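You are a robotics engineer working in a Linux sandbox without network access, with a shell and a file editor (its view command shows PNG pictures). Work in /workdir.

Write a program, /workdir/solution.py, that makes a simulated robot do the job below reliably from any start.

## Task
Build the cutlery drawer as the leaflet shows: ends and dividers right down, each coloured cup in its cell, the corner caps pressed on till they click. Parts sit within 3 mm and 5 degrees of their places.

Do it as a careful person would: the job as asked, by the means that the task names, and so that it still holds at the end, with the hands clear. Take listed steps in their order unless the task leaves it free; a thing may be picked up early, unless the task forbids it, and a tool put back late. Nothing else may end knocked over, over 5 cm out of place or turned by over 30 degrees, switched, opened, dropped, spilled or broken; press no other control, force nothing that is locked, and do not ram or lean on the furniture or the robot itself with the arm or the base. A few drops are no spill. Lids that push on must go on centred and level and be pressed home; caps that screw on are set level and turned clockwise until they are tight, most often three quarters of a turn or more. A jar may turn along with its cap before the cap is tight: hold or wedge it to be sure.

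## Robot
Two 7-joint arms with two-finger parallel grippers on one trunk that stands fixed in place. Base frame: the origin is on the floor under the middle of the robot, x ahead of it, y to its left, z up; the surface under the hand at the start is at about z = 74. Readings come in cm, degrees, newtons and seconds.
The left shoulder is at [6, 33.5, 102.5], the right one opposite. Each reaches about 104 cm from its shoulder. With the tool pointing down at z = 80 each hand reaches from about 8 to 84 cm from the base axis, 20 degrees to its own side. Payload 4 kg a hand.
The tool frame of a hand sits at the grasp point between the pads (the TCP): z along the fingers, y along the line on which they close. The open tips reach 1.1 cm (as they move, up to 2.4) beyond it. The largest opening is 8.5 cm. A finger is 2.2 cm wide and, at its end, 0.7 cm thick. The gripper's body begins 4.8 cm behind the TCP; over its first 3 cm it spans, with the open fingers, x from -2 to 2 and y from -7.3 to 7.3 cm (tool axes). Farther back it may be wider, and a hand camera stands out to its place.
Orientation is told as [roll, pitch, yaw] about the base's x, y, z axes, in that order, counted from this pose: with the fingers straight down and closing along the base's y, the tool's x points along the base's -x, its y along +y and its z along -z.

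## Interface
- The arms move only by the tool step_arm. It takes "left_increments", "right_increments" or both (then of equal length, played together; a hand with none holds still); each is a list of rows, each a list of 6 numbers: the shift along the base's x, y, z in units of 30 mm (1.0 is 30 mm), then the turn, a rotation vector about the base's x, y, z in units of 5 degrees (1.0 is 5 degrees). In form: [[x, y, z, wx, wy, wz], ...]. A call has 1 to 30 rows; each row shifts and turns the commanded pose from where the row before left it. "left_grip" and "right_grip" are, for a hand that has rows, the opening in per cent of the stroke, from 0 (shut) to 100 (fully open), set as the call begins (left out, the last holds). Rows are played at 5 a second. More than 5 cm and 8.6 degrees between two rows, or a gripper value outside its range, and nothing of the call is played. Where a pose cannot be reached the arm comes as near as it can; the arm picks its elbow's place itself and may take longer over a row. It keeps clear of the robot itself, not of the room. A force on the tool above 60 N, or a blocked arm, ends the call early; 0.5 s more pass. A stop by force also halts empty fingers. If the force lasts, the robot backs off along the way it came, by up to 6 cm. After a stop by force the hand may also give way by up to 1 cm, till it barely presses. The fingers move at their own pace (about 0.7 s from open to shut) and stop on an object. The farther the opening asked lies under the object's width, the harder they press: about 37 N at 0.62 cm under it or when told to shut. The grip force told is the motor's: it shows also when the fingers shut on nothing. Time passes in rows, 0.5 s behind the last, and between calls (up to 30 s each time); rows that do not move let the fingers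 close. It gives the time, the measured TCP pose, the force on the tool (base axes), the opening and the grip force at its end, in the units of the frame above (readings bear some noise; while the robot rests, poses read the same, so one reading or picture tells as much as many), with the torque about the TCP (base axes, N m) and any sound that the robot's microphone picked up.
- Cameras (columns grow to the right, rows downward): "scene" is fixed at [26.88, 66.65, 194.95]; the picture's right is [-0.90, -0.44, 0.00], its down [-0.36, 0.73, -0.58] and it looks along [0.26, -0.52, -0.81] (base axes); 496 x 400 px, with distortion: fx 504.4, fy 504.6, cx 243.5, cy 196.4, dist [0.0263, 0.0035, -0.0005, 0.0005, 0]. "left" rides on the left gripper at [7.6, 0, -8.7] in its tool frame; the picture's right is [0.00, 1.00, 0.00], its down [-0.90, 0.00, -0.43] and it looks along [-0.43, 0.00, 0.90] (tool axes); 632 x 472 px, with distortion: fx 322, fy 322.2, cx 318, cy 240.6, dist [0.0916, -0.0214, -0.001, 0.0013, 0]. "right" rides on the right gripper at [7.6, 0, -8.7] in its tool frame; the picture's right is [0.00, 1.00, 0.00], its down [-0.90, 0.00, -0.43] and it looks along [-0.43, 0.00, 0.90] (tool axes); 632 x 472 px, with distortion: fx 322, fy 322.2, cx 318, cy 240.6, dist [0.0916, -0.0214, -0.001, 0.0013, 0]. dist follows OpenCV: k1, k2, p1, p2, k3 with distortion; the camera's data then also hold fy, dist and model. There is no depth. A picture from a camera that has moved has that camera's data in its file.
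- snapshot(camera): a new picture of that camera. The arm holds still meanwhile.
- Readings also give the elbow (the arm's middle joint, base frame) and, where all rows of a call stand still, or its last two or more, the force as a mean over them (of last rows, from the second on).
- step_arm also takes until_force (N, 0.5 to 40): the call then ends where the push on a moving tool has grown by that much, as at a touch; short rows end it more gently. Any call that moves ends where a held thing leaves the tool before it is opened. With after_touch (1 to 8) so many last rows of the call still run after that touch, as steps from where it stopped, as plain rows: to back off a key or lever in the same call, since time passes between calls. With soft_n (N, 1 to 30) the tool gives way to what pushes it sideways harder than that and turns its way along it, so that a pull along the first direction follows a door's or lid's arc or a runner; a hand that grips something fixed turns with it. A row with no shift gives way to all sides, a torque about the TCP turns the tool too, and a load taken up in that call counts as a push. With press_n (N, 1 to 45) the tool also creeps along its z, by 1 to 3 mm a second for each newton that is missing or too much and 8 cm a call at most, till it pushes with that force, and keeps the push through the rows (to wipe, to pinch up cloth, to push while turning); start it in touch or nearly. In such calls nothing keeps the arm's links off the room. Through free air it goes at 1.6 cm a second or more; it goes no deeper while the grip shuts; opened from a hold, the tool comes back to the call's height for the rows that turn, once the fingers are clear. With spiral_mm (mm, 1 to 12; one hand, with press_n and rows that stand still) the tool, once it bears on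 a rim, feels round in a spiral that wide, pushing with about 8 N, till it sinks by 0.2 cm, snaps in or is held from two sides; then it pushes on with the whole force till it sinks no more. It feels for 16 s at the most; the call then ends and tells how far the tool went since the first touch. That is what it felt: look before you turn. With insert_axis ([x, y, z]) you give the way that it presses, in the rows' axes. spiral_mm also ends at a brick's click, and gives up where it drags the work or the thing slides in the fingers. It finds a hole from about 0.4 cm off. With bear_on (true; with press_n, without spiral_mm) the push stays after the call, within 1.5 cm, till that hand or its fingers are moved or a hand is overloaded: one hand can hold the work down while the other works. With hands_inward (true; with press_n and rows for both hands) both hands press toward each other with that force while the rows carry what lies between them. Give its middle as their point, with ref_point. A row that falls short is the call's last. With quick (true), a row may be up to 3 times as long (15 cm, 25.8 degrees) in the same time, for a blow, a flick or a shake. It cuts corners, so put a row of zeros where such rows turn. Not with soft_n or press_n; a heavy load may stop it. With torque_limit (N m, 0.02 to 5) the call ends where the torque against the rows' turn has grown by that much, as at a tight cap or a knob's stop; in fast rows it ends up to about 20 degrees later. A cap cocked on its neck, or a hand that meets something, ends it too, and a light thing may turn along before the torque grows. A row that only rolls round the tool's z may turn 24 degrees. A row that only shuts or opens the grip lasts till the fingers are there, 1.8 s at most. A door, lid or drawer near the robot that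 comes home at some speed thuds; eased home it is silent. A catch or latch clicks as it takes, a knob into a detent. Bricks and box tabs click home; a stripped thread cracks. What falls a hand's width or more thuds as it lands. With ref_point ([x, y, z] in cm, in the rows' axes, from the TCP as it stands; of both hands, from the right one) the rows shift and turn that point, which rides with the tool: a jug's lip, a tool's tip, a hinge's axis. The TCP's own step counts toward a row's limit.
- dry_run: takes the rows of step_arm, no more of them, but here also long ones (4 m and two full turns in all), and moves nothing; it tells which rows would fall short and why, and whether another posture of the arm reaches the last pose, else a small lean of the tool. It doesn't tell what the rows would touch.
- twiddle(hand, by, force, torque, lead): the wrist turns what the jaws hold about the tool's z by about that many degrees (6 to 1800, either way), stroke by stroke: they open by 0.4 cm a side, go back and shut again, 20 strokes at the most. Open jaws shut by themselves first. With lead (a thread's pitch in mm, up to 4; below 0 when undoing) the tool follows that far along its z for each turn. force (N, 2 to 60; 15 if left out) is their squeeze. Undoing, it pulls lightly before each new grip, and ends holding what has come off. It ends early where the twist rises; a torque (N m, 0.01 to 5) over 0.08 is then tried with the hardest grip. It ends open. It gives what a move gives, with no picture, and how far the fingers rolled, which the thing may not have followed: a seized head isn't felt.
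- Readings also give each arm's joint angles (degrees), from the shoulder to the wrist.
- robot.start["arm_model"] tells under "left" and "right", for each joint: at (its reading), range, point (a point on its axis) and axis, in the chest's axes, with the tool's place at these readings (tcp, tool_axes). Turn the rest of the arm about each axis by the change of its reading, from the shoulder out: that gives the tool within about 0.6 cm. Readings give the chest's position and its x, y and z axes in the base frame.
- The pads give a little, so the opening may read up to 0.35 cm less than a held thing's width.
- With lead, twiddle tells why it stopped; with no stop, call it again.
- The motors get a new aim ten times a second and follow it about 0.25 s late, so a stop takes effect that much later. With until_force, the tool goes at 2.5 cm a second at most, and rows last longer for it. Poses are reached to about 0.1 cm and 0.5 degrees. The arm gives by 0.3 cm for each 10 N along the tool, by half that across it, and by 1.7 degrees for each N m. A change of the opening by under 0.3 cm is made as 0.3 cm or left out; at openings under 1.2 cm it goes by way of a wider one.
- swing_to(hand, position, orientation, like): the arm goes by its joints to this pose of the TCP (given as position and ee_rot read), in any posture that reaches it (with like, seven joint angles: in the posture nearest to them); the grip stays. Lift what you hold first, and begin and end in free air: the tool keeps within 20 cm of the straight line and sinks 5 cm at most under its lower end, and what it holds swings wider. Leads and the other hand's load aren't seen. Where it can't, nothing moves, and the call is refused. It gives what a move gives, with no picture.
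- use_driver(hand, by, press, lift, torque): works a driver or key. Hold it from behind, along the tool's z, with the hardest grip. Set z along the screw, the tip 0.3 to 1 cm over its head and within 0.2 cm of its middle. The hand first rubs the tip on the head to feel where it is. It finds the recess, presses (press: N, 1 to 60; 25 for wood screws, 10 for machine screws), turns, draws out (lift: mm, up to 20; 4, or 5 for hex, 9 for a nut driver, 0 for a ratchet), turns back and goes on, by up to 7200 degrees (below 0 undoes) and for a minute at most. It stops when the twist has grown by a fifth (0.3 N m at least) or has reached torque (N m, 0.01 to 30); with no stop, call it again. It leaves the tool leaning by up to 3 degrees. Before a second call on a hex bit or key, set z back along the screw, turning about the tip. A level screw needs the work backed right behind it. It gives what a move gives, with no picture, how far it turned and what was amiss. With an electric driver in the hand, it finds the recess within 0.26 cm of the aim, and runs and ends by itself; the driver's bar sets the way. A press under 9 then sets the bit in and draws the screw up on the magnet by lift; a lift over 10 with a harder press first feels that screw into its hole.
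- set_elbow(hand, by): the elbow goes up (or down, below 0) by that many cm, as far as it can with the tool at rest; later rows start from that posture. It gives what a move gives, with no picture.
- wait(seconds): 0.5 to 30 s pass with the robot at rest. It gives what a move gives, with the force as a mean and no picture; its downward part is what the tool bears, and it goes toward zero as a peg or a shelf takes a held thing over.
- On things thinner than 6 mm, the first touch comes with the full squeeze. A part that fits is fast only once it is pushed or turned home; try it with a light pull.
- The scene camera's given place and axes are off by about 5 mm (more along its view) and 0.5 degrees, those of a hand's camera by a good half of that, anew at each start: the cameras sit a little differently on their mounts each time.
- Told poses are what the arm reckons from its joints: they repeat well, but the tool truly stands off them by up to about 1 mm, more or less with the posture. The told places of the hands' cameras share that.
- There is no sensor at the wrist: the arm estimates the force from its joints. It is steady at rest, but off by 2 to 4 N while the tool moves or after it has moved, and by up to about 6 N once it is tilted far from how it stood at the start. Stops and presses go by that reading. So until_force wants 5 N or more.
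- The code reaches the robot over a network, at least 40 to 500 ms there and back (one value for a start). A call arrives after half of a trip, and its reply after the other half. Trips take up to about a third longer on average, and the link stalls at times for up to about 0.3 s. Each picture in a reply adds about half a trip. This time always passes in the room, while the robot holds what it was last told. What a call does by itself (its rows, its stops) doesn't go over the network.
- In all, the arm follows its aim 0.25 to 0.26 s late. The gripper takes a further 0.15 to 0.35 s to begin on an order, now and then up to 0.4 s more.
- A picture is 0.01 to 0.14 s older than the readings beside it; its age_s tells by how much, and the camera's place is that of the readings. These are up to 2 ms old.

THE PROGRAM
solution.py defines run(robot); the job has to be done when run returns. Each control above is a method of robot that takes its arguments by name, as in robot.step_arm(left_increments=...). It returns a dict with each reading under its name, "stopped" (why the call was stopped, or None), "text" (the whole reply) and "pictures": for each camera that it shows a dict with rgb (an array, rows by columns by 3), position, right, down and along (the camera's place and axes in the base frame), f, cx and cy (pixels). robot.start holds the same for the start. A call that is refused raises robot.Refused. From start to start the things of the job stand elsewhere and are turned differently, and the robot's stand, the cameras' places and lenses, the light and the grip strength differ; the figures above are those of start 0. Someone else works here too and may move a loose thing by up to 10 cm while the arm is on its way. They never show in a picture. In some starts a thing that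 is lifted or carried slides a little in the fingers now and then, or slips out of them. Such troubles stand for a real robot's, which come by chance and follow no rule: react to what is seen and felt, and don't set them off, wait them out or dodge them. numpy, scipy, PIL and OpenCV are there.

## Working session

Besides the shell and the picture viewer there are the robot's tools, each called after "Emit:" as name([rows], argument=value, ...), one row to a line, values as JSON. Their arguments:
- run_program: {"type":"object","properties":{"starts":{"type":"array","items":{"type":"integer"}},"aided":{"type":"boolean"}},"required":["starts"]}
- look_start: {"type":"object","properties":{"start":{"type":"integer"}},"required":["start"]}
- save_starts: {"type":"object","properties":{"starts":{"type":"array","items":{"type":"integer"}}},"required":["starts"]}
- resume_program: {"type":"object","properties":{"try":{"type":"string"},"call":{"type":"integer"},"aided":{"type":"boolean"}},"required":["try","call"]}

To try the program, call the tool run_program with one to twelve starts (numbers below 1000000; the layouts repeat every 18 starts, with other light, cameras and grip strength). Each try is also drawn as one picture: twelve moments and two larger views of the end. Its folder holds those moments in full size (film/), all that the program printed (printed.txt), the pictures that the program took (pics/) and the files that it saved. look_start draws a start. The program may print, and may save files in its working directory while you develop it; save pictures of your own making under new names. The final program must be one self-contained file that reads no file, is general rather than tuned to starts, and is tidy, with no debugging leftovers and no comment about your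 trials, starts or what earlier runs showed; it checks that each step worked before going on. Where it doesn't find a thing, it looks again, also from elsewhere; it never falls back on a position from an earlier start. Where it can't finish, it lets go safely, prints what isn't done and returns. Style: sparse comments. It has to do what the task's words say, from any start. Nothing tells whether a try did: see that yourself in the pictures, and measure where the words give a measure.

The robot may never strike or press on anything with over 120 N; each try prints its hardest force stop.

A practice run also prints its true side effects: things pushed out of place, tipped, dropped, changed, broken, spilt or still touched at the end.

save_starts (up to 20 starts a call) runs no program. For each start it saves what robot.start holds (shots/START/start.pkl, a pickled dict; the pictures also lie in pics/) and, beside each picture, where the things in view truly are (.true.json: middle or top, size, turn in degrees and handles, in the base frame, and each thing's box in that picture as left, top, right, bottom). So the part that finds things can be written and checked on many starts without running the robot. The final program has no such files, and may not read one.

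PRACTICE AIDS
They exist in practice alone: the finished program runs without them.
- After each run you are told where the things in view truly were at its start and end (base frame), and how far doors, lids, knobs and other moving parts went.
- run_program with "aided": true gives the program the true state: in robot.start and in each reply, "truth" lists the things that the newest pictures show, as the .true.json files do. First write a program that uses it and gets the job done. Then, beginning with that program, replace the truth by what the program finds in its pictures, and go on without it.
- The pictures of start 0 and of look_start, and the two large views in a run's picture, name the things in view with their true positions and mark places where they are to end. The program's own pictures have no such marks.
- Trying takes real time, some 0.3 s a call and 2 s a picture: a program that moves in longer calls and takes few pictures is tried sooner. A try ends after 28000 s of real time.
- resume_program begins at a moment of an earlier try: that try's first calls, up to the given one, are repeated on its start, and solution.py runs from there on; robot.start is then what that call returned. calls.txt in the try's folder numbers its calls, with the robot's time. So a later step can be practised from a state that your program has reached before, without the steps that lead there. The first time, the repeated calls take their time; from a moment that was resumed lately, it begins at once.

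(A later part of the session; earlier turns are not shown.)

```bash
cd /workdir/dev; ls -la . src; cat src/a_base.py src/b_shapes.py
```

```text
.:
total 124
drwxr-xr-x 3 agent agent 4096 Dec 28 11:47 .
drwxr-xr-x 7 agent agent 4096 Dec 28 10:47 ..
-rw-r--r-- 1 agent agent 1009 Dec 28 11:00 dbg.py
-rw-r--r-- 1 agent agent  176 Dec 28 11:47 dbghead.py
-rw-r--r-- 1 agent agent 1460 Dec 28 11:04 e1.py
-rw-r--r-- 1 agent agent 1094 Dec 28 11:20 e2.py
-rw-r--r-- 1 agent agent 1124 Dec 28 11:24 e3.py
-rw-r--r-- 1 agent agent  803 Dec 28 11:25 e4.py
-rw-r--r-- 1 agent agent  826 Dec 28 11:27 e5.py
-rw-r--r-- 1 agent agent 1478 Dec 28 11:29 e6.py
-rw-r--r-- 1 agent agent 1394 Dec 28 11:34 e7.py
-rw-r--r-- 1 agent agent  444 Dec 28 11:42 e8.py
-rw-r--r-- 1 agent agent 9448 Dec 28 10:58 fit0.py
-rw-r--r-- 1 agent agent 4829 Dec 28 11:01 fit8.pkl
-rw-r--r-- 1 agent agent  863 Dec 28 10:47 geo.py
-rw-r--r-- 1 agent agent 1423 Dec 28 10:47 lib0.py
-rwxr-xr-x 1 agent agent  108 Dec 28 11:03 mk.sh
-rw-r--r-- 1 agent agent  791 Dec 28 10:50 mont.py
-rw-r--r-- 1 agent agent 1481 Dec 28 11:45 off.py
drwxr-xr-x 2 agent agent 4096 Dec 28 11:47 src
-rw-r--r-- 1 agent agent 1608 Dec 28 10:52 t1.py
-rw-r--r-- 1 agent agent  941 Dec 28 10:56 t2.py
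-rw-r--r-- 1 agent agent 2215 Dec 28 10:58 t3.py
-rw-r--r-- 1 agent agent 3410 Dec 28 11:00 t4.py
-rw-r--r-- 1 agent agent 1347 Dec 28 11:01 t5.py
-rw-r--r-- 1 agent agent 1296 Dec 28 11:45 t6.py
-rw-r--r-- 1 agent agent 1401 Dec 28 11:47 t7.py
-rw-r--r-- 1 agent agent 3371 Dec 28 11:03 x_core.py

src:
total 56
drwxr-xr-x 2 agent agent  4096 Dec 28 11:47 .
drwxr-xr-x 3 agent agent  4096 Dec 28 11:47 ..
-rw-r--r-- 1 agent agent  1603 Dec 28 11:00 a_base.py
-rw-r--r-- 1 agent agent  9630 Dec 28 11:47 b_shapes.py
-rw-r--r-- 1 agent agent 11246 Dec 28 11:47 c_fit.py
-rw-r--r-- 1 agent agent  8054 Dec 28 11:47 d_find.py
-rw-r--r-- 1 agent agent 10278 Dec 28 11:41 e_arms.py
"""Builds the cutlery drawer: finds the parts with the hand cameras, fits their edges and sets them in."""
import functools
import itertools

import cv2
import numpy as np
from scipy.spatial.transform import Rotation

X, Y, Z = np.eye(3)
DOWN = np.diag([-1.0, 1.0, -1.0])
HANDS = ("left", "right")
TABLE = 74.0


def rot(vec):
    return cv2.Rodrigues(np.radians(np.asarray(vec, float)))[0]


def rotvec(R):
    return Rotation.from_matrix(R).as_rotvec(degrees=True)


def pose(p=(0, 0, 0), R=None):
    T = np.eye(4)
    T[:3, 3] = p
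    if R is not None:
        T[:3, :3] = R
    return T


def shift(x=0.0, y=0.0, z=0.0):
    return pose((x, y, z))


def turn(x=0.0, y=0.0, z=0.0):
    return pose(R=rot((x, y, z)))


def standing(x, y, yaw, z=TABLE):
    return pose((x, y, z), rot(Z * yaw))


def inv(T):
    return pose(-T[:3, :3].T @ T[:3, 3], T[:3, :3].T)


def apply(T, P):
    return np.asarray(P, float) @ T[:3, :3].T + T[:3, 3]


def moved(T, step):
    """T shifted by step[:3] and turned about its own origin by step[3:], in the outer axes."""
    return pose(T[:3, 3] + step[:3], rot(step[3:]) @ T[:3, :3])


def gap(A, B):
    """The step that takes A to B."""
    return np.r_[B[:3, 3] - A[:3, 3], rotvec(B[:3, :3] @ A[:3, :3].T)]


def yaw_of(T):
    return np.degrees(np.arctan2(T[1, 0], T[0, 0]))


def tilt_of(T):
    return np.degrees(np.arccos(np.clip(T[2, 2], -1, 1)))


def norm(v):
    return float(np.linalg.norm(v))


def wrap(angle, period=360.0):
    return (angle + period / 2) % period - period / 2


def other(hand):
    return "left" if hand == "right" else "right"


# ---------------------------------------------------------------- shapes (cm; z up from the foot)

class Shape:
    """Boxes that fill a thing, and points along its edges with the normals of the two faces that meet there."""

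    def __init__(self, boxes, edges=()):
        self.boxes = np.array(boxes, float).reshape(-1, 3, 2)
        self.lo, self.hi = self.boxes[:, :, 0].min(0), self.boxes[:, :, 1].max(0)
        self.edges = list(edges)
        if self.edges:
            self.points, self.dirs, self.normals, self.radii, self.weights = map(np.array, zip(*self.edges))
        skin = []
        for box in self.boxes:
            step = np.clip(np.prod(np.ptp(box, axis=1)) ** (1 / 3) / 4, 0.5, 2.0)
            axes = [np.linspace(a, b, int((b - a) / step) + 2) for a, b in box]
            grid = np.stack(np.meshgrid(*axes), -1).reshape(-1, 3)
            skin.append(grid[((grid == box[:, 0]) | (grid == box[:, 1])).any(1)])
        self.skin = np.vstack(skin)
        self.middle = (self.lo + self.hi) / 2
        self.corners = np.array(list(itertools.product(*zip(self.lo, self.hi))))

    def distance(self, points):
        d = np.maximum(self.boxes[:, :, 0] - points[:, None], points[:, None] - self.boxes[:, :, 1])
        return (np.linalg.norm(np.maximum(d, 0), axis=2) + np.minimum(d.max(2), 0)).min(1)

    def hides(self, points, eye, pad):
        d = eye - points
        d = np.where(np.abs(d) < 1e-9, 1e-9, d)[:, None]
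        a = (self.boxes[:, :, 0] - pad - points[:, None]) / d
        b = (self.boxes[:, :, 1] + pad - points[:, None]) / d
        enter, leave = np.minimum(a, b).max(2), np.maximum(a, b).min(2)
        return ((leave > np.maximum(enter, 0)) & (enter < 1)).any(1)


def edge(a, b, n1, n2, radius=0.0, weight=1.0, step=0.4):
    a, b = np.array(a, float), np.array(b, float)
    count = max(1, int(norm(b - a) / step))
    return [(a + (b - a) * (i + 0.5) / count, (b - a) / norm(b - a), (n1, n2), radius, weight) for i in range(count)]


def carved(adds, cuts=(), bevel=0.07, edges=(), boxes=()):
    """The shape of some boxes less others."""
    adds, cuts = [np.reshape(np.array(b, float), (-1, 3, 2)) for b in (adds, cuts)]
    ticks = [np.unique(np.round(np.r_[adds[:, a], cuts[:, a]], 4)) for a in range(3)]
    full = np.zeros([len(t) + 1 for t in ticks], int)
    for value, group in ((1, adds), (0, cuts)):
        for box in group:
            full[tuple(slice(*(np.searchsorted(ticks[a], box[a] - 1e-3) + 1)) for a in range(3))] = value
    edges, boxes = list(edges), list(boxes)
    for a, b, c in ((0, 1, 2), (1, 2, 0), (2, 0, 1)):
        A, B, C = np.eye(3)[[a, b, c]]
        for j, k in itertools.product(range(len(ticks[b])), range(len(ticks[c]))):
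            at = 0
            for cells, run in itertools.groupby(map(tuple, full.transpose(a, b, c)[:, j:j + 2, k:k + 2].reshape(-1, 4))):
                length = len(list(run))
                if sum(cells) % 2:
                    convex = sum(cells) == 1
                    odd = cells.index(int(convex))
                    sign = 1 if convex else -1
                    base = B * ticks[b][j] + C * ticks[c][k]
                    edges += edge(base + A * ticks[a][at - 1], base + A * ticks[a][at + length - 1],
                                  B * sign * (1 - odd // 2 * 2), C * sign * (1 - odd % 2 * 2),
                                  bevel * convex, 1.0 if convex else 0.3)
                at += length
    left = full.copy()
    for low in np.argwhere(full):
        if left[tuple(low)]:
            high = low + 1
            for a in (0, 2, 1):
                while full[tuple(map(slice, low, high + np.eye(3, dtype=int)[a]))].all():
                    high[a] += 1
            left[tuple(map(slice, low, high))] = 0
            boxes.append([(ticks[a][low[a] - 1], ticks[a][high[a] - 1]) for a in range(3)])
    return Shape([np.reshape(b, (3, 2)) for b in boxes], edges)


def both_x(x0, x1, *rest):
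    return [(x0, x1, *rest), (-x1, -x0, *rest)]


def both_y(x0, x1, y0, y1, z0, z1):
    return [(x0, x1, y0, y1, z0, z1), (x0, x1, -y1, -y0, z0, z1)]


def ring(centre, radius, up, bevel, count=24, weight=1.0):
    outs = [rot(Z * 360 * i / count) @ X for i in range(count)]
    return [(np.add(centre, out * radius), np.cross(Z, out), (out, Z * up), bevel, weight) for out in outs]


def post(x, y, z0, z1, radius, step=0.15):
    """The two outlines of an upright cylinder: one normal of zero marks them."""
    return sum((edge((x, y, z0), (x, y, z1), Z * side, Z * 0, radius, 1.0, step) for side in (1, -1)), [])


def discs(radius, z0, z1):
    return [(-radius * np.cos(a), radius * np.cos(a), -radius * np.sin(a), radius * np.sin(a), z0, z1)
            for a in np.radians((15, 35, 55, 75))]


def cup_shape(top=2.8, foot=2.68, height=6.6, wall=0.25, corner=0.42, lip=0.11):
    edges, boxes = [], []
    for k in range(4):
        R = rot(Z * 90 * k)
        u, v = R @ X, R @ Y
        for half, z, normals, weight in ((top, height, (u, Z), 1.0), (top - wall, height, (-u, Z), 0.4),
                                         (foot, 0.0, (u, -Z), 0.5)):
            edges += edge(u * half - v * 2.1 + Z * z, u * half + v * 2.1 + Z * z, *normals, lip, weight, 0.3)
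        edges += edge((u + v) * foot + Z * 0.2, (u + v) * top + Z * (height - 0.1), u, v, corner, 0.7)
    for z0, z1 in ((0, 2.2), (2.2, 4.4), (4.4, height)):
        half = foot + (top - foot) * z0 / height - 0.05
        boxes += both_x(half - wall + 0.12, half, 0.2 - half, half - 0.2, z0, z1)
        boxes += both_y(0.2 - half, half - 0.2, half - wall + 0.12, half, z0, z1)
    return Shape(boxes + [(-2.4, 2.4, -2.4, 2.4, 0, 0.3)], edges)


def cap_shape(radius=1.05, height=1.3, lip=0.2):
    return Shape(discs(radius - 0.12, 0, height - 0.1), ring((0, 0, height), radius, 1, lip)
                 + ring((0, 0, 0), radius, -1, 0.03, weight=0.5) + post(0, 0, 0.1, height - 0.25, radius))


def stand_shape(half):
    return carved([(-half, half, -3.6, 3.6, 0, 0.5)] + both_x(half - 2, half, -3.6, 3.6, 0, 2),
                  both_y(-half, half, 1.9, 2.6, 0.5, 2))


def pad_shape(inner=4.27, grey=4.41, outer=4.92, half=1.1, tip=1.1, root=-2.65):
    """The open fingers' pads as their own camera sees them."""
    edges = []
    for s in (1, -1):
        for x, y in ((-half, inner), (half, grey), (half, outer)):
            edges += edge((x, y * s, root + 0.3), (x, y * s, tip - 0.7), X, X, 0, 0.1, 0.15)
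        for z in (root, tip - 0.35):
            edges += edge((half, (grey + 0.05) * s, z), (half, (outer - 0.05) * s, z), X, X, 0, 0.1, 0.04)
        edges += edge((-0.5, inner * s, tip), (0.5, inner * s, tip), X, X, 0, 0.1, 0.15)
    return Shape([(0, 0, 0, 0, 0, 0)], edges)


FLOOR, RIM, GROOVE = 0.8, 7.5, 0.72
CROSS_AT, END_AT, LONG_AT = (5.5, 11.9), 18.6, 3.2
PIN_X, PIN_Y, PIN_TOP = 18.6, 10.25, 8.2
SLOTS = [(x - GROOVE / 2, x + GROOVE / 2) for x in CROSS_AT]
PANEL_GROOVES = both_y(0.2, 0.6, LONG_AT - GROOVE / 2, LONG_AT + GROOVE / 2, 0, 6.7)
PANEL = (-0.6, 0.6, -9.65, 9.65, 0, 6.7)
SHAPES = {
    "shell": carved(both_y(-20, 20, 9.3, 10.8, 0, RIM) + [(-20, 20, -9.3, 9.3, 0, FLOOR)],
                    [box for x0, x1 in SLOTS + [(17.94, 19.26), (-19.26, -17.94)]
                     for box in both_y(x0, x1, 9.3, 9.71, FLOOR, RIM)]),
    "back": carved([PANEL], PANEL_GROOVES),
    "front": carved([PANEL, (-1.5, -0.6, -8, 8, 0, 6.0), (-3.1, -1.5, -12.3, 12.3, 0, 9.2)], PANEL_GROOVES,
                    boxes=[(-6.4, -5.5, -5.3, 5.3, 4.1, 5.1)] + both_y(-5.5, -3.1, 4.3, 5.3, 4.1, 5.1)),
    "cross": carved([(-9.65, 9.65, -0.3, 0.3, 0, 5.5)],
                    both_x(LONG_AT - GROOVE / 2, LONG_AT + GROOVE / 2, -0.3, 0.3, 2.7, 5.5)),
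    "long": carved([(-18.35, 18.35, -0.3, 0.3, 0, 5.5)], [(x0, x1, -0.3, 0.3, 0, 2.8) for x0, x1 in SLOTS]),
    "cup": cup_shape(),
    "cap": cap_shape(),
    "long stand": stand_shape(16.2),
    "short stand": stand_shape(8.2),
    "leaflet": carved([(-21, 21, 0, 0.3, 0, 29.7)], bevel=0.0),
    "pads": pad_shape(),
}


def dabs(*boxes):
    """Points on the faces of boxes, clear of their edges."""
    points = []
    for box, a in itertools.product(np.reshape(boxes, (-1, 3, 2)), range(3)):
        spans = np.ptp(box, axis=1)
        axes = [np.linspace(*box[i], 2 * int(spans[i] / max(0.6, spans.max() / 12)) + 3)[1::2] for i in range(3)]
        axes[a] = box[a]
        points.append(np.stack(np.meshgrid(*axes), -1).reshape(-1, 3))
    return np.vstack(points)


DABS = {"shell": dabs((-17, 17, -8.5, 8.5, FLOOR, FLOOR)), "back": dabs(PANEL), "cap": dabs((-0.7, 0.7, -0.7, 0.7, 0, 1.3)),
        "front": dabs((-3.1, -1.5, -12.3, 12.3, 0, 9.2)), "cross": dabs((-9.65, 9.65, -0.3, 0.3, 0, 5.5)),
        "long": dabs((-18.35, 18.35, -0.3, 0.3, 0, 5.5)), "cup": dabs((-2.7, 2.7, -2.7, 2.7, 0.3, 6.4)),
        "leaflet": dabs((-21, 21, 0, 0, 0, 29.7))}


def tip_reach(width):
    """How far the fingertips stand out beyond the TCP."""
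    return np.sqrt(5.75 ** 2 - (width / 2 - 0.57) ** 2) - 3.3


@functools.lru_cache(None)
def hand_shape(width, camera=True):
    y, z = width / 2, tip_reach(width)
    boxes = (both_y(-1.1, 1.1, y, y + 0.8, z - 3.75, z) + both_y(-0.8, 0.8, y + 0.8, y + 1.35, z - 3, z - 0.9)
             + both_y(-1.4, 1.4, y + 0.5, y + 2.4, z - 5.2, z - 3) + both_y(-2, 2, y, y + 3.3, -8.5, z - 4.2)
             + [(-2, 2, -y - 0.1, y + 0.1, -8.5, -5.2), (-3, 3, -6.4, 6.4, -10, -6.4), (-4, 4, -4, 4, -14, -8.5),
                (-6.6, -4, -2.2, 2.2, -13.5, -7.8), (-4.6, 4.6, -4.6, 4.6, -34, -14)])
    return Shape(boxes + [(4, 10.5, -2.6, 2.6, -12.5, -7.6), (4, 8, -4.6, 4.6, -18, -13.5)] * camera)
```

```bash
cd /workdir/dev; cat src/c_fit.py src/d_find.py
```

```text
# ---------------------------------------------------------------- edge fitting

MOUNT = pose((7.626, 0, -8.617), rot(Z * 90) @ rot(X * -25.5))
ON_TABLE = (1.0, 1.0, 0.02, 0.05, 0.05, 4.0)


class Thing:
    """A shape with a pose; `loose` says how far a fit may move it, in its own axes."""

    def __init__(self, name, kind, T, loose=ON_TABLE, paint=None):
        self.name, self.kind, self.T, self.loose, self.paint = name, kind, T, loose, paint or kind
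        self.shape = SHAPES[kind]
        self.match, self.seen, self.spread, self.lost = 0.0, 0, np.full(6, np.inf), False


class Camera:
    """What a hand camera's mount is off by, and how far its edges bleed into the dark (px)."""

    def __init__(self):
        self.error = np.zeros(7)
        self.table_tone = np.array([0.17, -0.3, 4.8])


class View:
    def __init__(self, picture, camera, width):
        self.picture, self.camera, self.width = picture, camera, width
        self.image = picture["rgb"].astype(np.float32)
        axes = Rotation.from_matrix(np.stack([picture[k] for k in ("right", "down", "along")], 1)).as_matrix()
        self.tool = pose(picture["position"], axes) @ inv(MOUNT)
        self.error = np.zeros(6)
        self.sway = (0.03, 0.04)
        self.blockers = []

    @property
    def eye(self):
        return moved(self.tool, self.error) @ moved(MOUNT, self.camera.error[:6])

    def logs(self):
        return np.log(cv2.GaussianBlur(self.image, (0, 0), 0.8) + 8)

    def tones(self):
        red, green, blue = self.logs.transpose(2, 0, 1)
        return np.dstack([red - green, blue - green, self.logs.mean(2)])

    def clear(self):
        """One where the camera's own hand is out of the way."""
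        p, (rows, columns) = self.picture, self.image.shape[:2]
        u, v = np.meshgrid(np.linspace(0, columns, 80), np.linspace(0, rows, 60))
        far = apply(MOUNT, np.c_[(u.ravel() - p["cx"]) / p["f"], (v.ravel() - p["cy"]) / p["f"], np.ones(u.size)] * 30)
        hidden = hand_shape(round(self.width, 1), False).hides(far, MOUNT[:3, 3], 0.25).reshape(u.shape)
        return cv2.resize(1 - hidden.astype(np.float32), (columns, rows))

    def sample(self, layer, points):
        """A layer's values at the points, and whether they are in view."""
        uv, inside = self.project(points)
        flat = uv.reshape(-1, uv.shape[-2], 2).astype(np.float32)
        values = cv2.remap(layer, flat, None, cv2.INTER_LINEAR, borderMode=cv2.BORDER_REPLICATE)
        clear = cv2.remap(self.clear, flat, None, cv2.INTER_LINEAR).reshape(inside.shape) > 0.9
        return values.reshape(inside.shape + layer.shape[2:]), inside & clear

    def pixels(self, local):
        p = self.picture
        depth = np.maximum(local[..., 2], 0.5)
        x, y = local[..., 0] / depth, local[..., 1] / depth
        r2 = np.minimum(x * x + y * y, 2.0)
        k1, k2, p1, p2, k3 = p["dist"]
        scale = 1 + r2 * (k1 + r2 * (k2 + r2 * k3))
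        return np.stack([p["f"] * (x * scale + 2 * p1 * x * y + p2 * (r2 + 2 * x * x)) + p["cx"],
                         p["fy"] * (y * scale + 2 * p2 * x * y + p1 * (r2 + 2 * y * y)) + p["cy"]], -1)

    def project(self, points, border=5):
        local = apply(inv(self.eye), points)
        uv = self.pixels(local)
        size = np.array(self.image.shape[1::-1])
        return uv, (local[..., 2] > 3) & (uv > border).all(-1) & (uv < size - 1 - border).all(-1)

    def visible(self, points, things, own=None):
        eye = self.eye[:3, 3]
        keep = np.flatnonzero(self.project(points)[1])
        solids = [(t.shape, t.T, -0.03 if t is own else 0.1) for t in things] + self.blockers
        solids.append((hand_shape(round(self.width, 1), False), moved(self.tool, self.error), 0.06))
        for shape, T, pad in solids:
            back = inv(T)
            keep = keep[~shape.hides(apply(back, points[keep]), apply(back, eye), pad)]
        return keep

    def edge_offsets(self, uv, normals, reach):
        """Distance along each normal to the strongest edge nearby, its strength and its sign."""
        steps = np.arange(-reach - 1.5, reach + 1.51, 0.5)
        along = np.stack([-normals[:, 1], normals[:, 0]], 1)
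        profile = 0
        for aside in (-1.2, 0, 1.2):
            at = ((uv + along * aside)[:, None] + normals[:, None] * steps[:, None]).astype(np.float32)
            profile = profile + cv2.remap(self.image, at, None, cv2.INTER_CUBIC, borderMode=cv2.BORDER_REPLICATE) / 3
        slope = (profile[:, 4:] + profile[:, 3:-1] - profile[:, 1:-3] - profile[:, :-4]) / 2
        g = np.linalg.norm(slope, axis=2)
        peaks = (g[:, 1:-1] >= g[:, :-2]) & (g[:, 1:-1] > g[:, 2:])
        score = peaks * g[:, 1:-1] * np.exp(-(steps[3:-3] / reach) ** 2)
        row, best = np.arange(len(uv)), score.argmax(1) + 1
        a, b, c = g[row, best - 1], g[row, best], g[row, best + 1]
        offset = steps[best + 2] + np.clip(0.25 * (a - c) / np.minimum(a - 2 * b + c, -1e-6), -0.5, 0.5)
        strength = b * (score.max(1) > 0) * 140 / (60 + profile[row, best + 2].mean(1))
        return offset, strength, np.sign(slope[row, best].sum(1))


def outline(view, thing, T, things):
    """The edge points of a thing that a view should show, with their directions and weights."""
    shape = thing.shape
    points, dirs = apply(T, shape.points), shape.dirs @ T[:3, :3].T
    normals = shape.normals @ T[:3, :3].T
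    sight = view.eye[:3, 3] - points
    sight /= np.linalg.norm(sight, axis=1, keepdims=True)
    facing = np.einsum("nij,nj->ni", normals, sight)
    is_post = ~normals[:, 1].any(1)
    out = normals.sum(1)
    side = np.cross(dirs, sight)
    foreshortening = np.linalg.norm(side, axis=1)
    side /= np.maximum(foreshortening, 1e-6)[:, None]
    side *= np.where(np.where(is_post, shape.normals[:, 0, 2], (side * out).sum(1)) < 0, -1, 1)[:, None]
    silhouette = (facing.min(1) < 0) | is_post
    bulge = np.where(silhouette[:, None], side, out * 0.707)
    solid = points + np.where(is_post[:, None], bulge * shape.radii[:, None], 0)
    points = points + (bulge - np.where(is_post[:, None], 0, out)) * shape.radii[:, None]
    weights = shape.weights * np.where(silhouette, np.where(np.abs(facing).min(1) < 0.1, 0.6, 1.0), 0.2)
    usable = ((facing.max(1) > 0.06) | is_post) & (foreshortening > 0.25) & (silhouette | (facing.min(1) > 0.15))
    if thing.kind == "pads":
        return points, dirs, shape.weights
    keep = np.flatnonzero(usable)
    keep = keep[view.visible(solid[keep], things, thing)]
    return points[keep], dirs[keep], weights[keep]


def edge_terms(view, points, dirs, reach):
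    eye = view.eye
    local = apply(inv(eye), points)
    uv = view.pixels(local)
    along = view.pixels(local + 0.01 * dirs @ eye[:3, :3]) - uv
    normals = np.stack([-along[:, 1], along[:, 0]], 1) / np.linalg.norm(along, axis=1, keepdims=True)
    gain = np.stack([((view.pixels(local + 1e-3 * a) - uv) * normals).sum(1) * 1e3 for a in np.eye(3)], 1)
    offset, strength, sign = view.edge_offsets(uv, normals, reach)
    return gain @ eye[:3, :3].T, offset + view.camera.error[6] * sign, strength, sign


def motion_terms(gain, points, T, axes):
    return np.c_[gain @ axes, np.radians(np.cross(points - T[:3, 3], gain)) @ axes]


def fit(views, free, scene=(), reaches=(5, 4, 3, 2, 2), calibrate=False, steady=False):
    """Moves the free things (and the views a little) till their edges lie on those of the pictures."""
    scene = list(free) + [t for t in scene if t not in free]
    priors = [t.T for t in free]
    cameras = list(dict.fromkeys(v.camera for v in views)) if calibrate else []
    pads = Thing("pads", "pads", None)
    first_view = 6 * len(free)
    first_camera = first_view + 6 * len(views)
    size = first_camera + 7 * len(cameras)
    for reach in reaches:
        state = np.concatenate([gap(np.eye(4), inv(T0) @ t.T) for t, T0 in zip(free, priors)]
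                               + [v.error for v in views] + [c.error for c in cameras])
        stiffness = np.concatenate([t.loose for t in free] + [np.repeat(v.sway, 3) for v in views]
                                   + [np.full(7, 0.3)] * len(cameras)) ** -2.0
        H, b = np.diag(stiffness), -stiffness * state
        tally = np.zeros((len(free), 3))
        for j, view in enumerate(views):
            tool = moved(view.tool, view.error)
            for i, thing in enumerate(list(free) + [pads] * (calibrate and view.width > 8.4)):
                T = tool if thing is pads else thing.T
                points, dirs, weights = outline(view, thing, T, scene)
                if len(points) < 4:
                    continue
                gain, offset, strength, sign = edge_terms(view, points, dirs, reach)
                w = np.clip((strength - 8) / 25, 0, 1) * weights / (1 + (offset / (0.35 * reach)) ** 2) ** 2 * 2
                terms, slots = [], []
                if thing is not pads:
                    terms += [motion_terms(gain, points, T, T[:3, :3]), -motion_terms(gain, points, tool, np.eye(3))]
                    slots += [6 * i + np.arange(6), first_view + 6 * j + np.arange(6)]
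                    strong = weights > 0.45
                    tally[i] += strong.sum(), (strong & (strength > 12) & (np.abs(offset) < 0.9)).sum(), 0
                if calibrate:
                    terms += [-motion_terms(gain, points, view.eye, tool[:3, :3]), -sign[:, None]]
                    slots.append(first_camera + 7 * cameras.index(view.camera) + np.arange(7))
                J, slots = np.hstack(terms), np.concatenate(slots)
                H[np.ix_(slots, slots)] += J.T @ (J * w[:, None])
                b[slots] += J.T @ (w * offset)
        covariance = np.linalg.inv(H)
        step = covariance @ b
        for i, thing in enumerate(free):
            thing.T = thing.T @ moved(np.eye(4), step[6 * i:6 * i + 6])
            thing.seen, thing.match = int(tally[i, 0]), tally[i, 1] / max(tally[i, 0], 1)
            thing.spread = np.sqrt(np.diag(covariance)[6 * i:6 * i + 6])
        for j, view in enumerate(views):
            view.error = view.error + step[first_view + 6 * j:][:6] * (not steady)
        for k, camera in enumerate(cameras):
            camera.error = camera.error + step[first_camera + 7 * k:][:7]


def find_pads(view):
    """A first guess of a camera's place on its mount, from where it sees the open fingers."""
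    shape = SHAPES["pads"]
    grey = cv2.GaussianBlur(np.log(view.image.mean(2) + 15), (0, 0), 1.2)
    slope = np.dstack([cv2.Sobel(grey, cv2.CV_32F, 1, 0), cv2.Sobel(grey, cv2.CV_32F, 0, 1)])
    local = apply(inv(MOUNT), shape.points)
    along = view.pixels(local + 0.01 * shape.dirs @ MOUNT[:3, :3]) - view.pixels(local)
    normals = np.stack([-along[:, 1], along[:, 0]], 1) / np.linalg.norm(along, axis=1, keepdims=True)
    offsets = np.array(list(itertools.product(np.linspace(-0.7, 0.7, 29), repeat=3)))
    uv = view.pixels(local - (offsets @ MOUNT[:3, :3])[:, None]).astype(np.float32)
    score = np.minimum(np.abs((cv2.remap(slope, uv, None, cv2.INTER_LINEAR) * normals).sum(2)), 1.0).mean(1)
    view.camera.error[:3] = offsets[np.argmax(score - 0.05 * (offsets ** 2).sum(1))]


# ---------------------------------------------------------------- finding things

# log(R/G), log(B/G) and log brightness against the table's: the range of each
PAINTS = {"shell": ((-0.2, -0.1), (0.16, 0.28), (0.0, 1.0)), "leaflet": ((-0.2, -0.08), (0.14, 0.34), (0.45, 1.5)),
          "front": ((-0.32, -0.1), (-0.03, 0.14), (-1.0, 0.7)), "back": ((-0.07, 0.03), (-0.12, 0.1), (-0.6, 0.9)),
          "cross": ((0.09, 0.33), (-0.3, 0.03), (-1.5, 0.1)), "long": ((0.09, 0.33), (-0.3, 0.03), (-1.5, 0.1)),
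          "cap": ((-0.24, -0.08), (0.16, 0.4), (-1.5, 0.0)), "red": ((0.38, 1.2), (-0.1, 0.3), (-1.6, 0.3)),
          "yellow": ((0.0, 0.2), (-1.6, -0.35), (-1.2, 0.5)), "teal": ((-1.4, -0.42), (0.1, 0.35), (-1.6, 0.3))}
HALF_TURN = turn(z=180)
LEAFLET_LEAN = 30


def likeness(tones, paint):
    low, high = np.array(PAINTS[paint], np.float32).T
    outside = np.maximum(np.maximum(low - tones, tones - high), 0) / np.float32([0.045, 0.06, 0.2])
    return np.exp(-(outside ** 2).sum(-1))


def painted(view, paint, points):
    tones, inside = view.sample(view.tones, points)
    return likeness(tones - view.camera.table_tone.astype(np.float32), paint), inside


def learn_table(views):
    spots = np.stack(np.meshgrid(np.arange(42, 85, 1.5), np.arange(-50, 45, 1.5), TABLE), -1).reshape(-1, 3)
    for camera in {view.camera for view in views}:
        samples = [view.sample(view.tones, spots) for view in views if view.camera is camera]
        camera.table_tone = np.median(np.vstack([tones[inside] for tones, inside in samples]), 0)


def edge_field(logs, full):
    """Edge strength, one from `full` on, times the cosine and sine of twice the edge's direction."""
    dx, dy = cv2.Sobel(logs, cv2.CV_32F, 1, 0, scale=1 / 8), cv2.Sobel(logs, cv2.CV_32F, 0, 1, scale=1 / 8)
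    field = np.dstack([(dy * dy - dx * dx).sum(2), -2 * (dx * dy).sum(2)])
    power = np.linalg.norm(field, axis=2, keepdims=True) + 1e-9
    return field / power * np.minimum(np.sqrt(power) / full, 1)


def proposals(views, thing, rest, known, area, count, cell=0.4):
    """Poses, level like `rest`, whose top outline and colour the views agree on."""
    shape = thing.shape
    points, dirs = apply(rest, shape.points), shape.dirs @ rest[:3, :3].T
    top = apply(rest, shape.corners)[:, 2].max()
    rim = (points[:, 2] > top - 0.15) & (np.abs(dirs[:, 2]) < 0.1)
    level = TABLE + FLOOR if thing.kind == "shell" else top
    spots = apply(rest, DABS[thing.kind])
    spots = spots[np.abs(spots[:, 2] - level) < 0.7]
    xs, ys = np.arange(*area[0], cell / 2), np.arange(*area[1], cell / 2)
    grid = np.stack(np.meshgrid(xs, ys, [top]), -1)[:, :, 0]
    total, weight = np.zeros(grid.shape, np.float32), np.zeros(grid.shape[:2], np.float32)
    for view in views:
        logs, inside = view.sample(view.logs, grid)
        inside = cv2.erode(inside.astype(np.float32), np.ones((3, 3)))
        total[..., :2] += edge_field(logs, 0.12) * inside[..., None]
        total[::2, ::2, 2] += painted(view, thing.paint, grid[::2, ::2] + Z * (level - top))[0] * inside[::2, ::2] * 4
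        weight += inside
    field = cv2.GaussianBlur(total / (np.maximum(weight, 1.5) + 0.5)[..., None], (0, 0), 1.1)[::2, ::2].copy()
    for obstacle in known:
        local = apply(inv(obstacle.T), grid[::2, ::2] * (1, 1, 0) + Z * (obstacle.T[2, 3] + 0.1))
        field[((local > obstacle.shape.lo - 0.3) & (local < obstacle.shape.hi + 0.3))[..., :2].all(-1)] = 0
    centre = (points[rim].min(0) + points[rim].max(0)) / 2 * (1, 1, 0)
    radius = np.linalg.norm((points[rim] - centre)[:, :2], axis=1).max()
    half = int(radius / cell) + 2
    best, best_yaw = np.full(field.shape[:2], -9.0, np.float32), np.zeros(field.shape[:2])
    for yaw in np.arange(0, 180, np.degrees(0.7 / radius) if radius > 2 else 45):
        R = rot(Z * yaw)
        twice = 2 * np.arctan2(*(dirs[rim] @ R.T)[:, 1::-1].T)
        score = 0
        for layer, at, values in ((0, points[rim], np.cos(twice)), (1, points[rim], np.sin(twice)), (2, spots, 0.4)):
            kernel = np.zeros((2 * half + 1,) * 2, np.float32)
            np.add.at(kernel, tuple(np.round((at - centre) @ R.T / cell + half).astype(int)[:, 1::-1].T), values / len(at))
            score = score + cv2.filter2D(field[..., layer], -1, kernel, borderType=cv2.BORDER_CONSTANT)
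        best_yaw[score > best], best = yaw, np.maximum(score, best)
    peaks = np.argwhere(best == cv2.dilate(best, np.ones((7, 7))))
    peaks = peaks[np.argsort(-best[tuple(peaks.T)])[:count]]
    if DEBUG: dbg("   peaks", thing.name, best[tuple(peaks.T)])  # dbg
    return [standing(xs[2 * j], ys[2 * i], best_yaw[i, j], 0) @ shift(*-centre) @ rest for i, j in peaks]


def evidence(views, thing, scene):
    """Edge points met less edge points missed, the share that is met, and the share of the right colour."""
    scene = [thing] + [t for t in scene if t is not thing]
    met, expected, colours = 0.0, 1e-6, []
    for view in views:
        points, dirs, weights = outline(view, thing, thing.T, scene)
        if len(points):
            _, offset, strength, _ = edge_terms(view, points, dirs, 2)
            met += (weights * np.clip((strength - 6) / 8, 0, 1) * (np.abs(offset) < 1.2)).sum()
            expected += weights.sum()
        if thing.kind in DABS:
            spots = apply(thing.T, DABS[thing.kind])
            spots = spots[view.visible(spots, scene, thing)]
            colours += list(painted(view, thing.paint, spots)[0]) if len(spots) else []
    return 2 * met - expected, met / (expected + 2), np.mean(colours) if colours else 0.0


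def turned_round(thing):
    centre = (-2.3, 0, 0) if thing.kind == "front" else (0, 0, 0)
    return thing.T @ pose(centre) @ HALF_TURN @ inv(pose(centre))


def face_right_way(views, thing, scene):
    """Turns a thing round if its grooves or slots say so; tells how clearly."""
    poses, votes = (thing.T, turned_round(thing)), []
    for thing.T in poses:
        votes.append(evidence(views, thing, scene)[0])
    thing.T = poses[int(np.argmax(votes))]
    return abs(votes[0] - votes[1])


def find(views, thing, rests, known, area, count=4):
    """Puts the thing where the views show it best; tells whether that is good enough."""
    tried = []
    for rest in rests:
        for thing.T in proposals(views, thing, rest, known, area, count):
            seeing = sorted(views, key=lambda v: -len(outline(v, thing, thing.T, known)[0]))[:5]
            if thing.kind == "front":
                face_right_way(seeing, thing, known)
            fit(seeing, [thing], known, (5, 4, 3, 2), steady=True)
            _, share, colour = evidence(views, thing, known)
            tried.append((share * min(1, colour / 0.55) * (clearance(apply(thing.T, thing.shape.skin), known, 1) > -0.25), thing.T))
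            if DEBUG: dbg("     ", thing.T[:3, 3], yaw_of(thing.T), share, colour, tried[-1][0])  # dbg
            if tried[-1][0] > 0.62:
                break
    score, thing.T = max(tried, key=lambda t: t[0])
    thing.score, thing.lost = score, score < 0.42
    return not thing.lost


def find_leaflet(views, leaflet, known):
    inner = DABS["leaflet"][::7] * (0.9, 1, 0.9) + Z * 1.5
    outer = np.array([(x, 0, z) for x in (-23, 23) for z in range(2, 30, 4)] + [(x, 0, 32) for x in range(-18, 19, 6)])
    signs = np.r_[np.ones(len(inner)), np.full(len(outer), -0.7 * len(inner) / len(outer))]
    best = np.array([80, 0, -90.0])
    for span, count in (((24, 36, 0), 19), ((3, 4, 15), 9), ((1, 1, 3), 7)):
        tries = best + np.array(list(itertools.product(*(np.unique(np.linspace(-s, s, count)) for s in span))))
        poses = np.array([standing(*t) @ turn(x=-LEAFLET_LEAN) for t in tries])
        points = np.einsum("nij,mj->nmi", poses[:, :3, :3], np.r_[inner, outer]) + poses[:, None, :3, 3]
        score = sum(((white - 0.45) * inside) @ signs for white, inside in (painted(v, "leaflet", points) for v in views))
        best, leaflet.T = tries[score.argmax()], poses[score.argmax()]
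    fit(views, [leaflet], known, (10, 8, 6, 4, 3, 2), steady=True)
```

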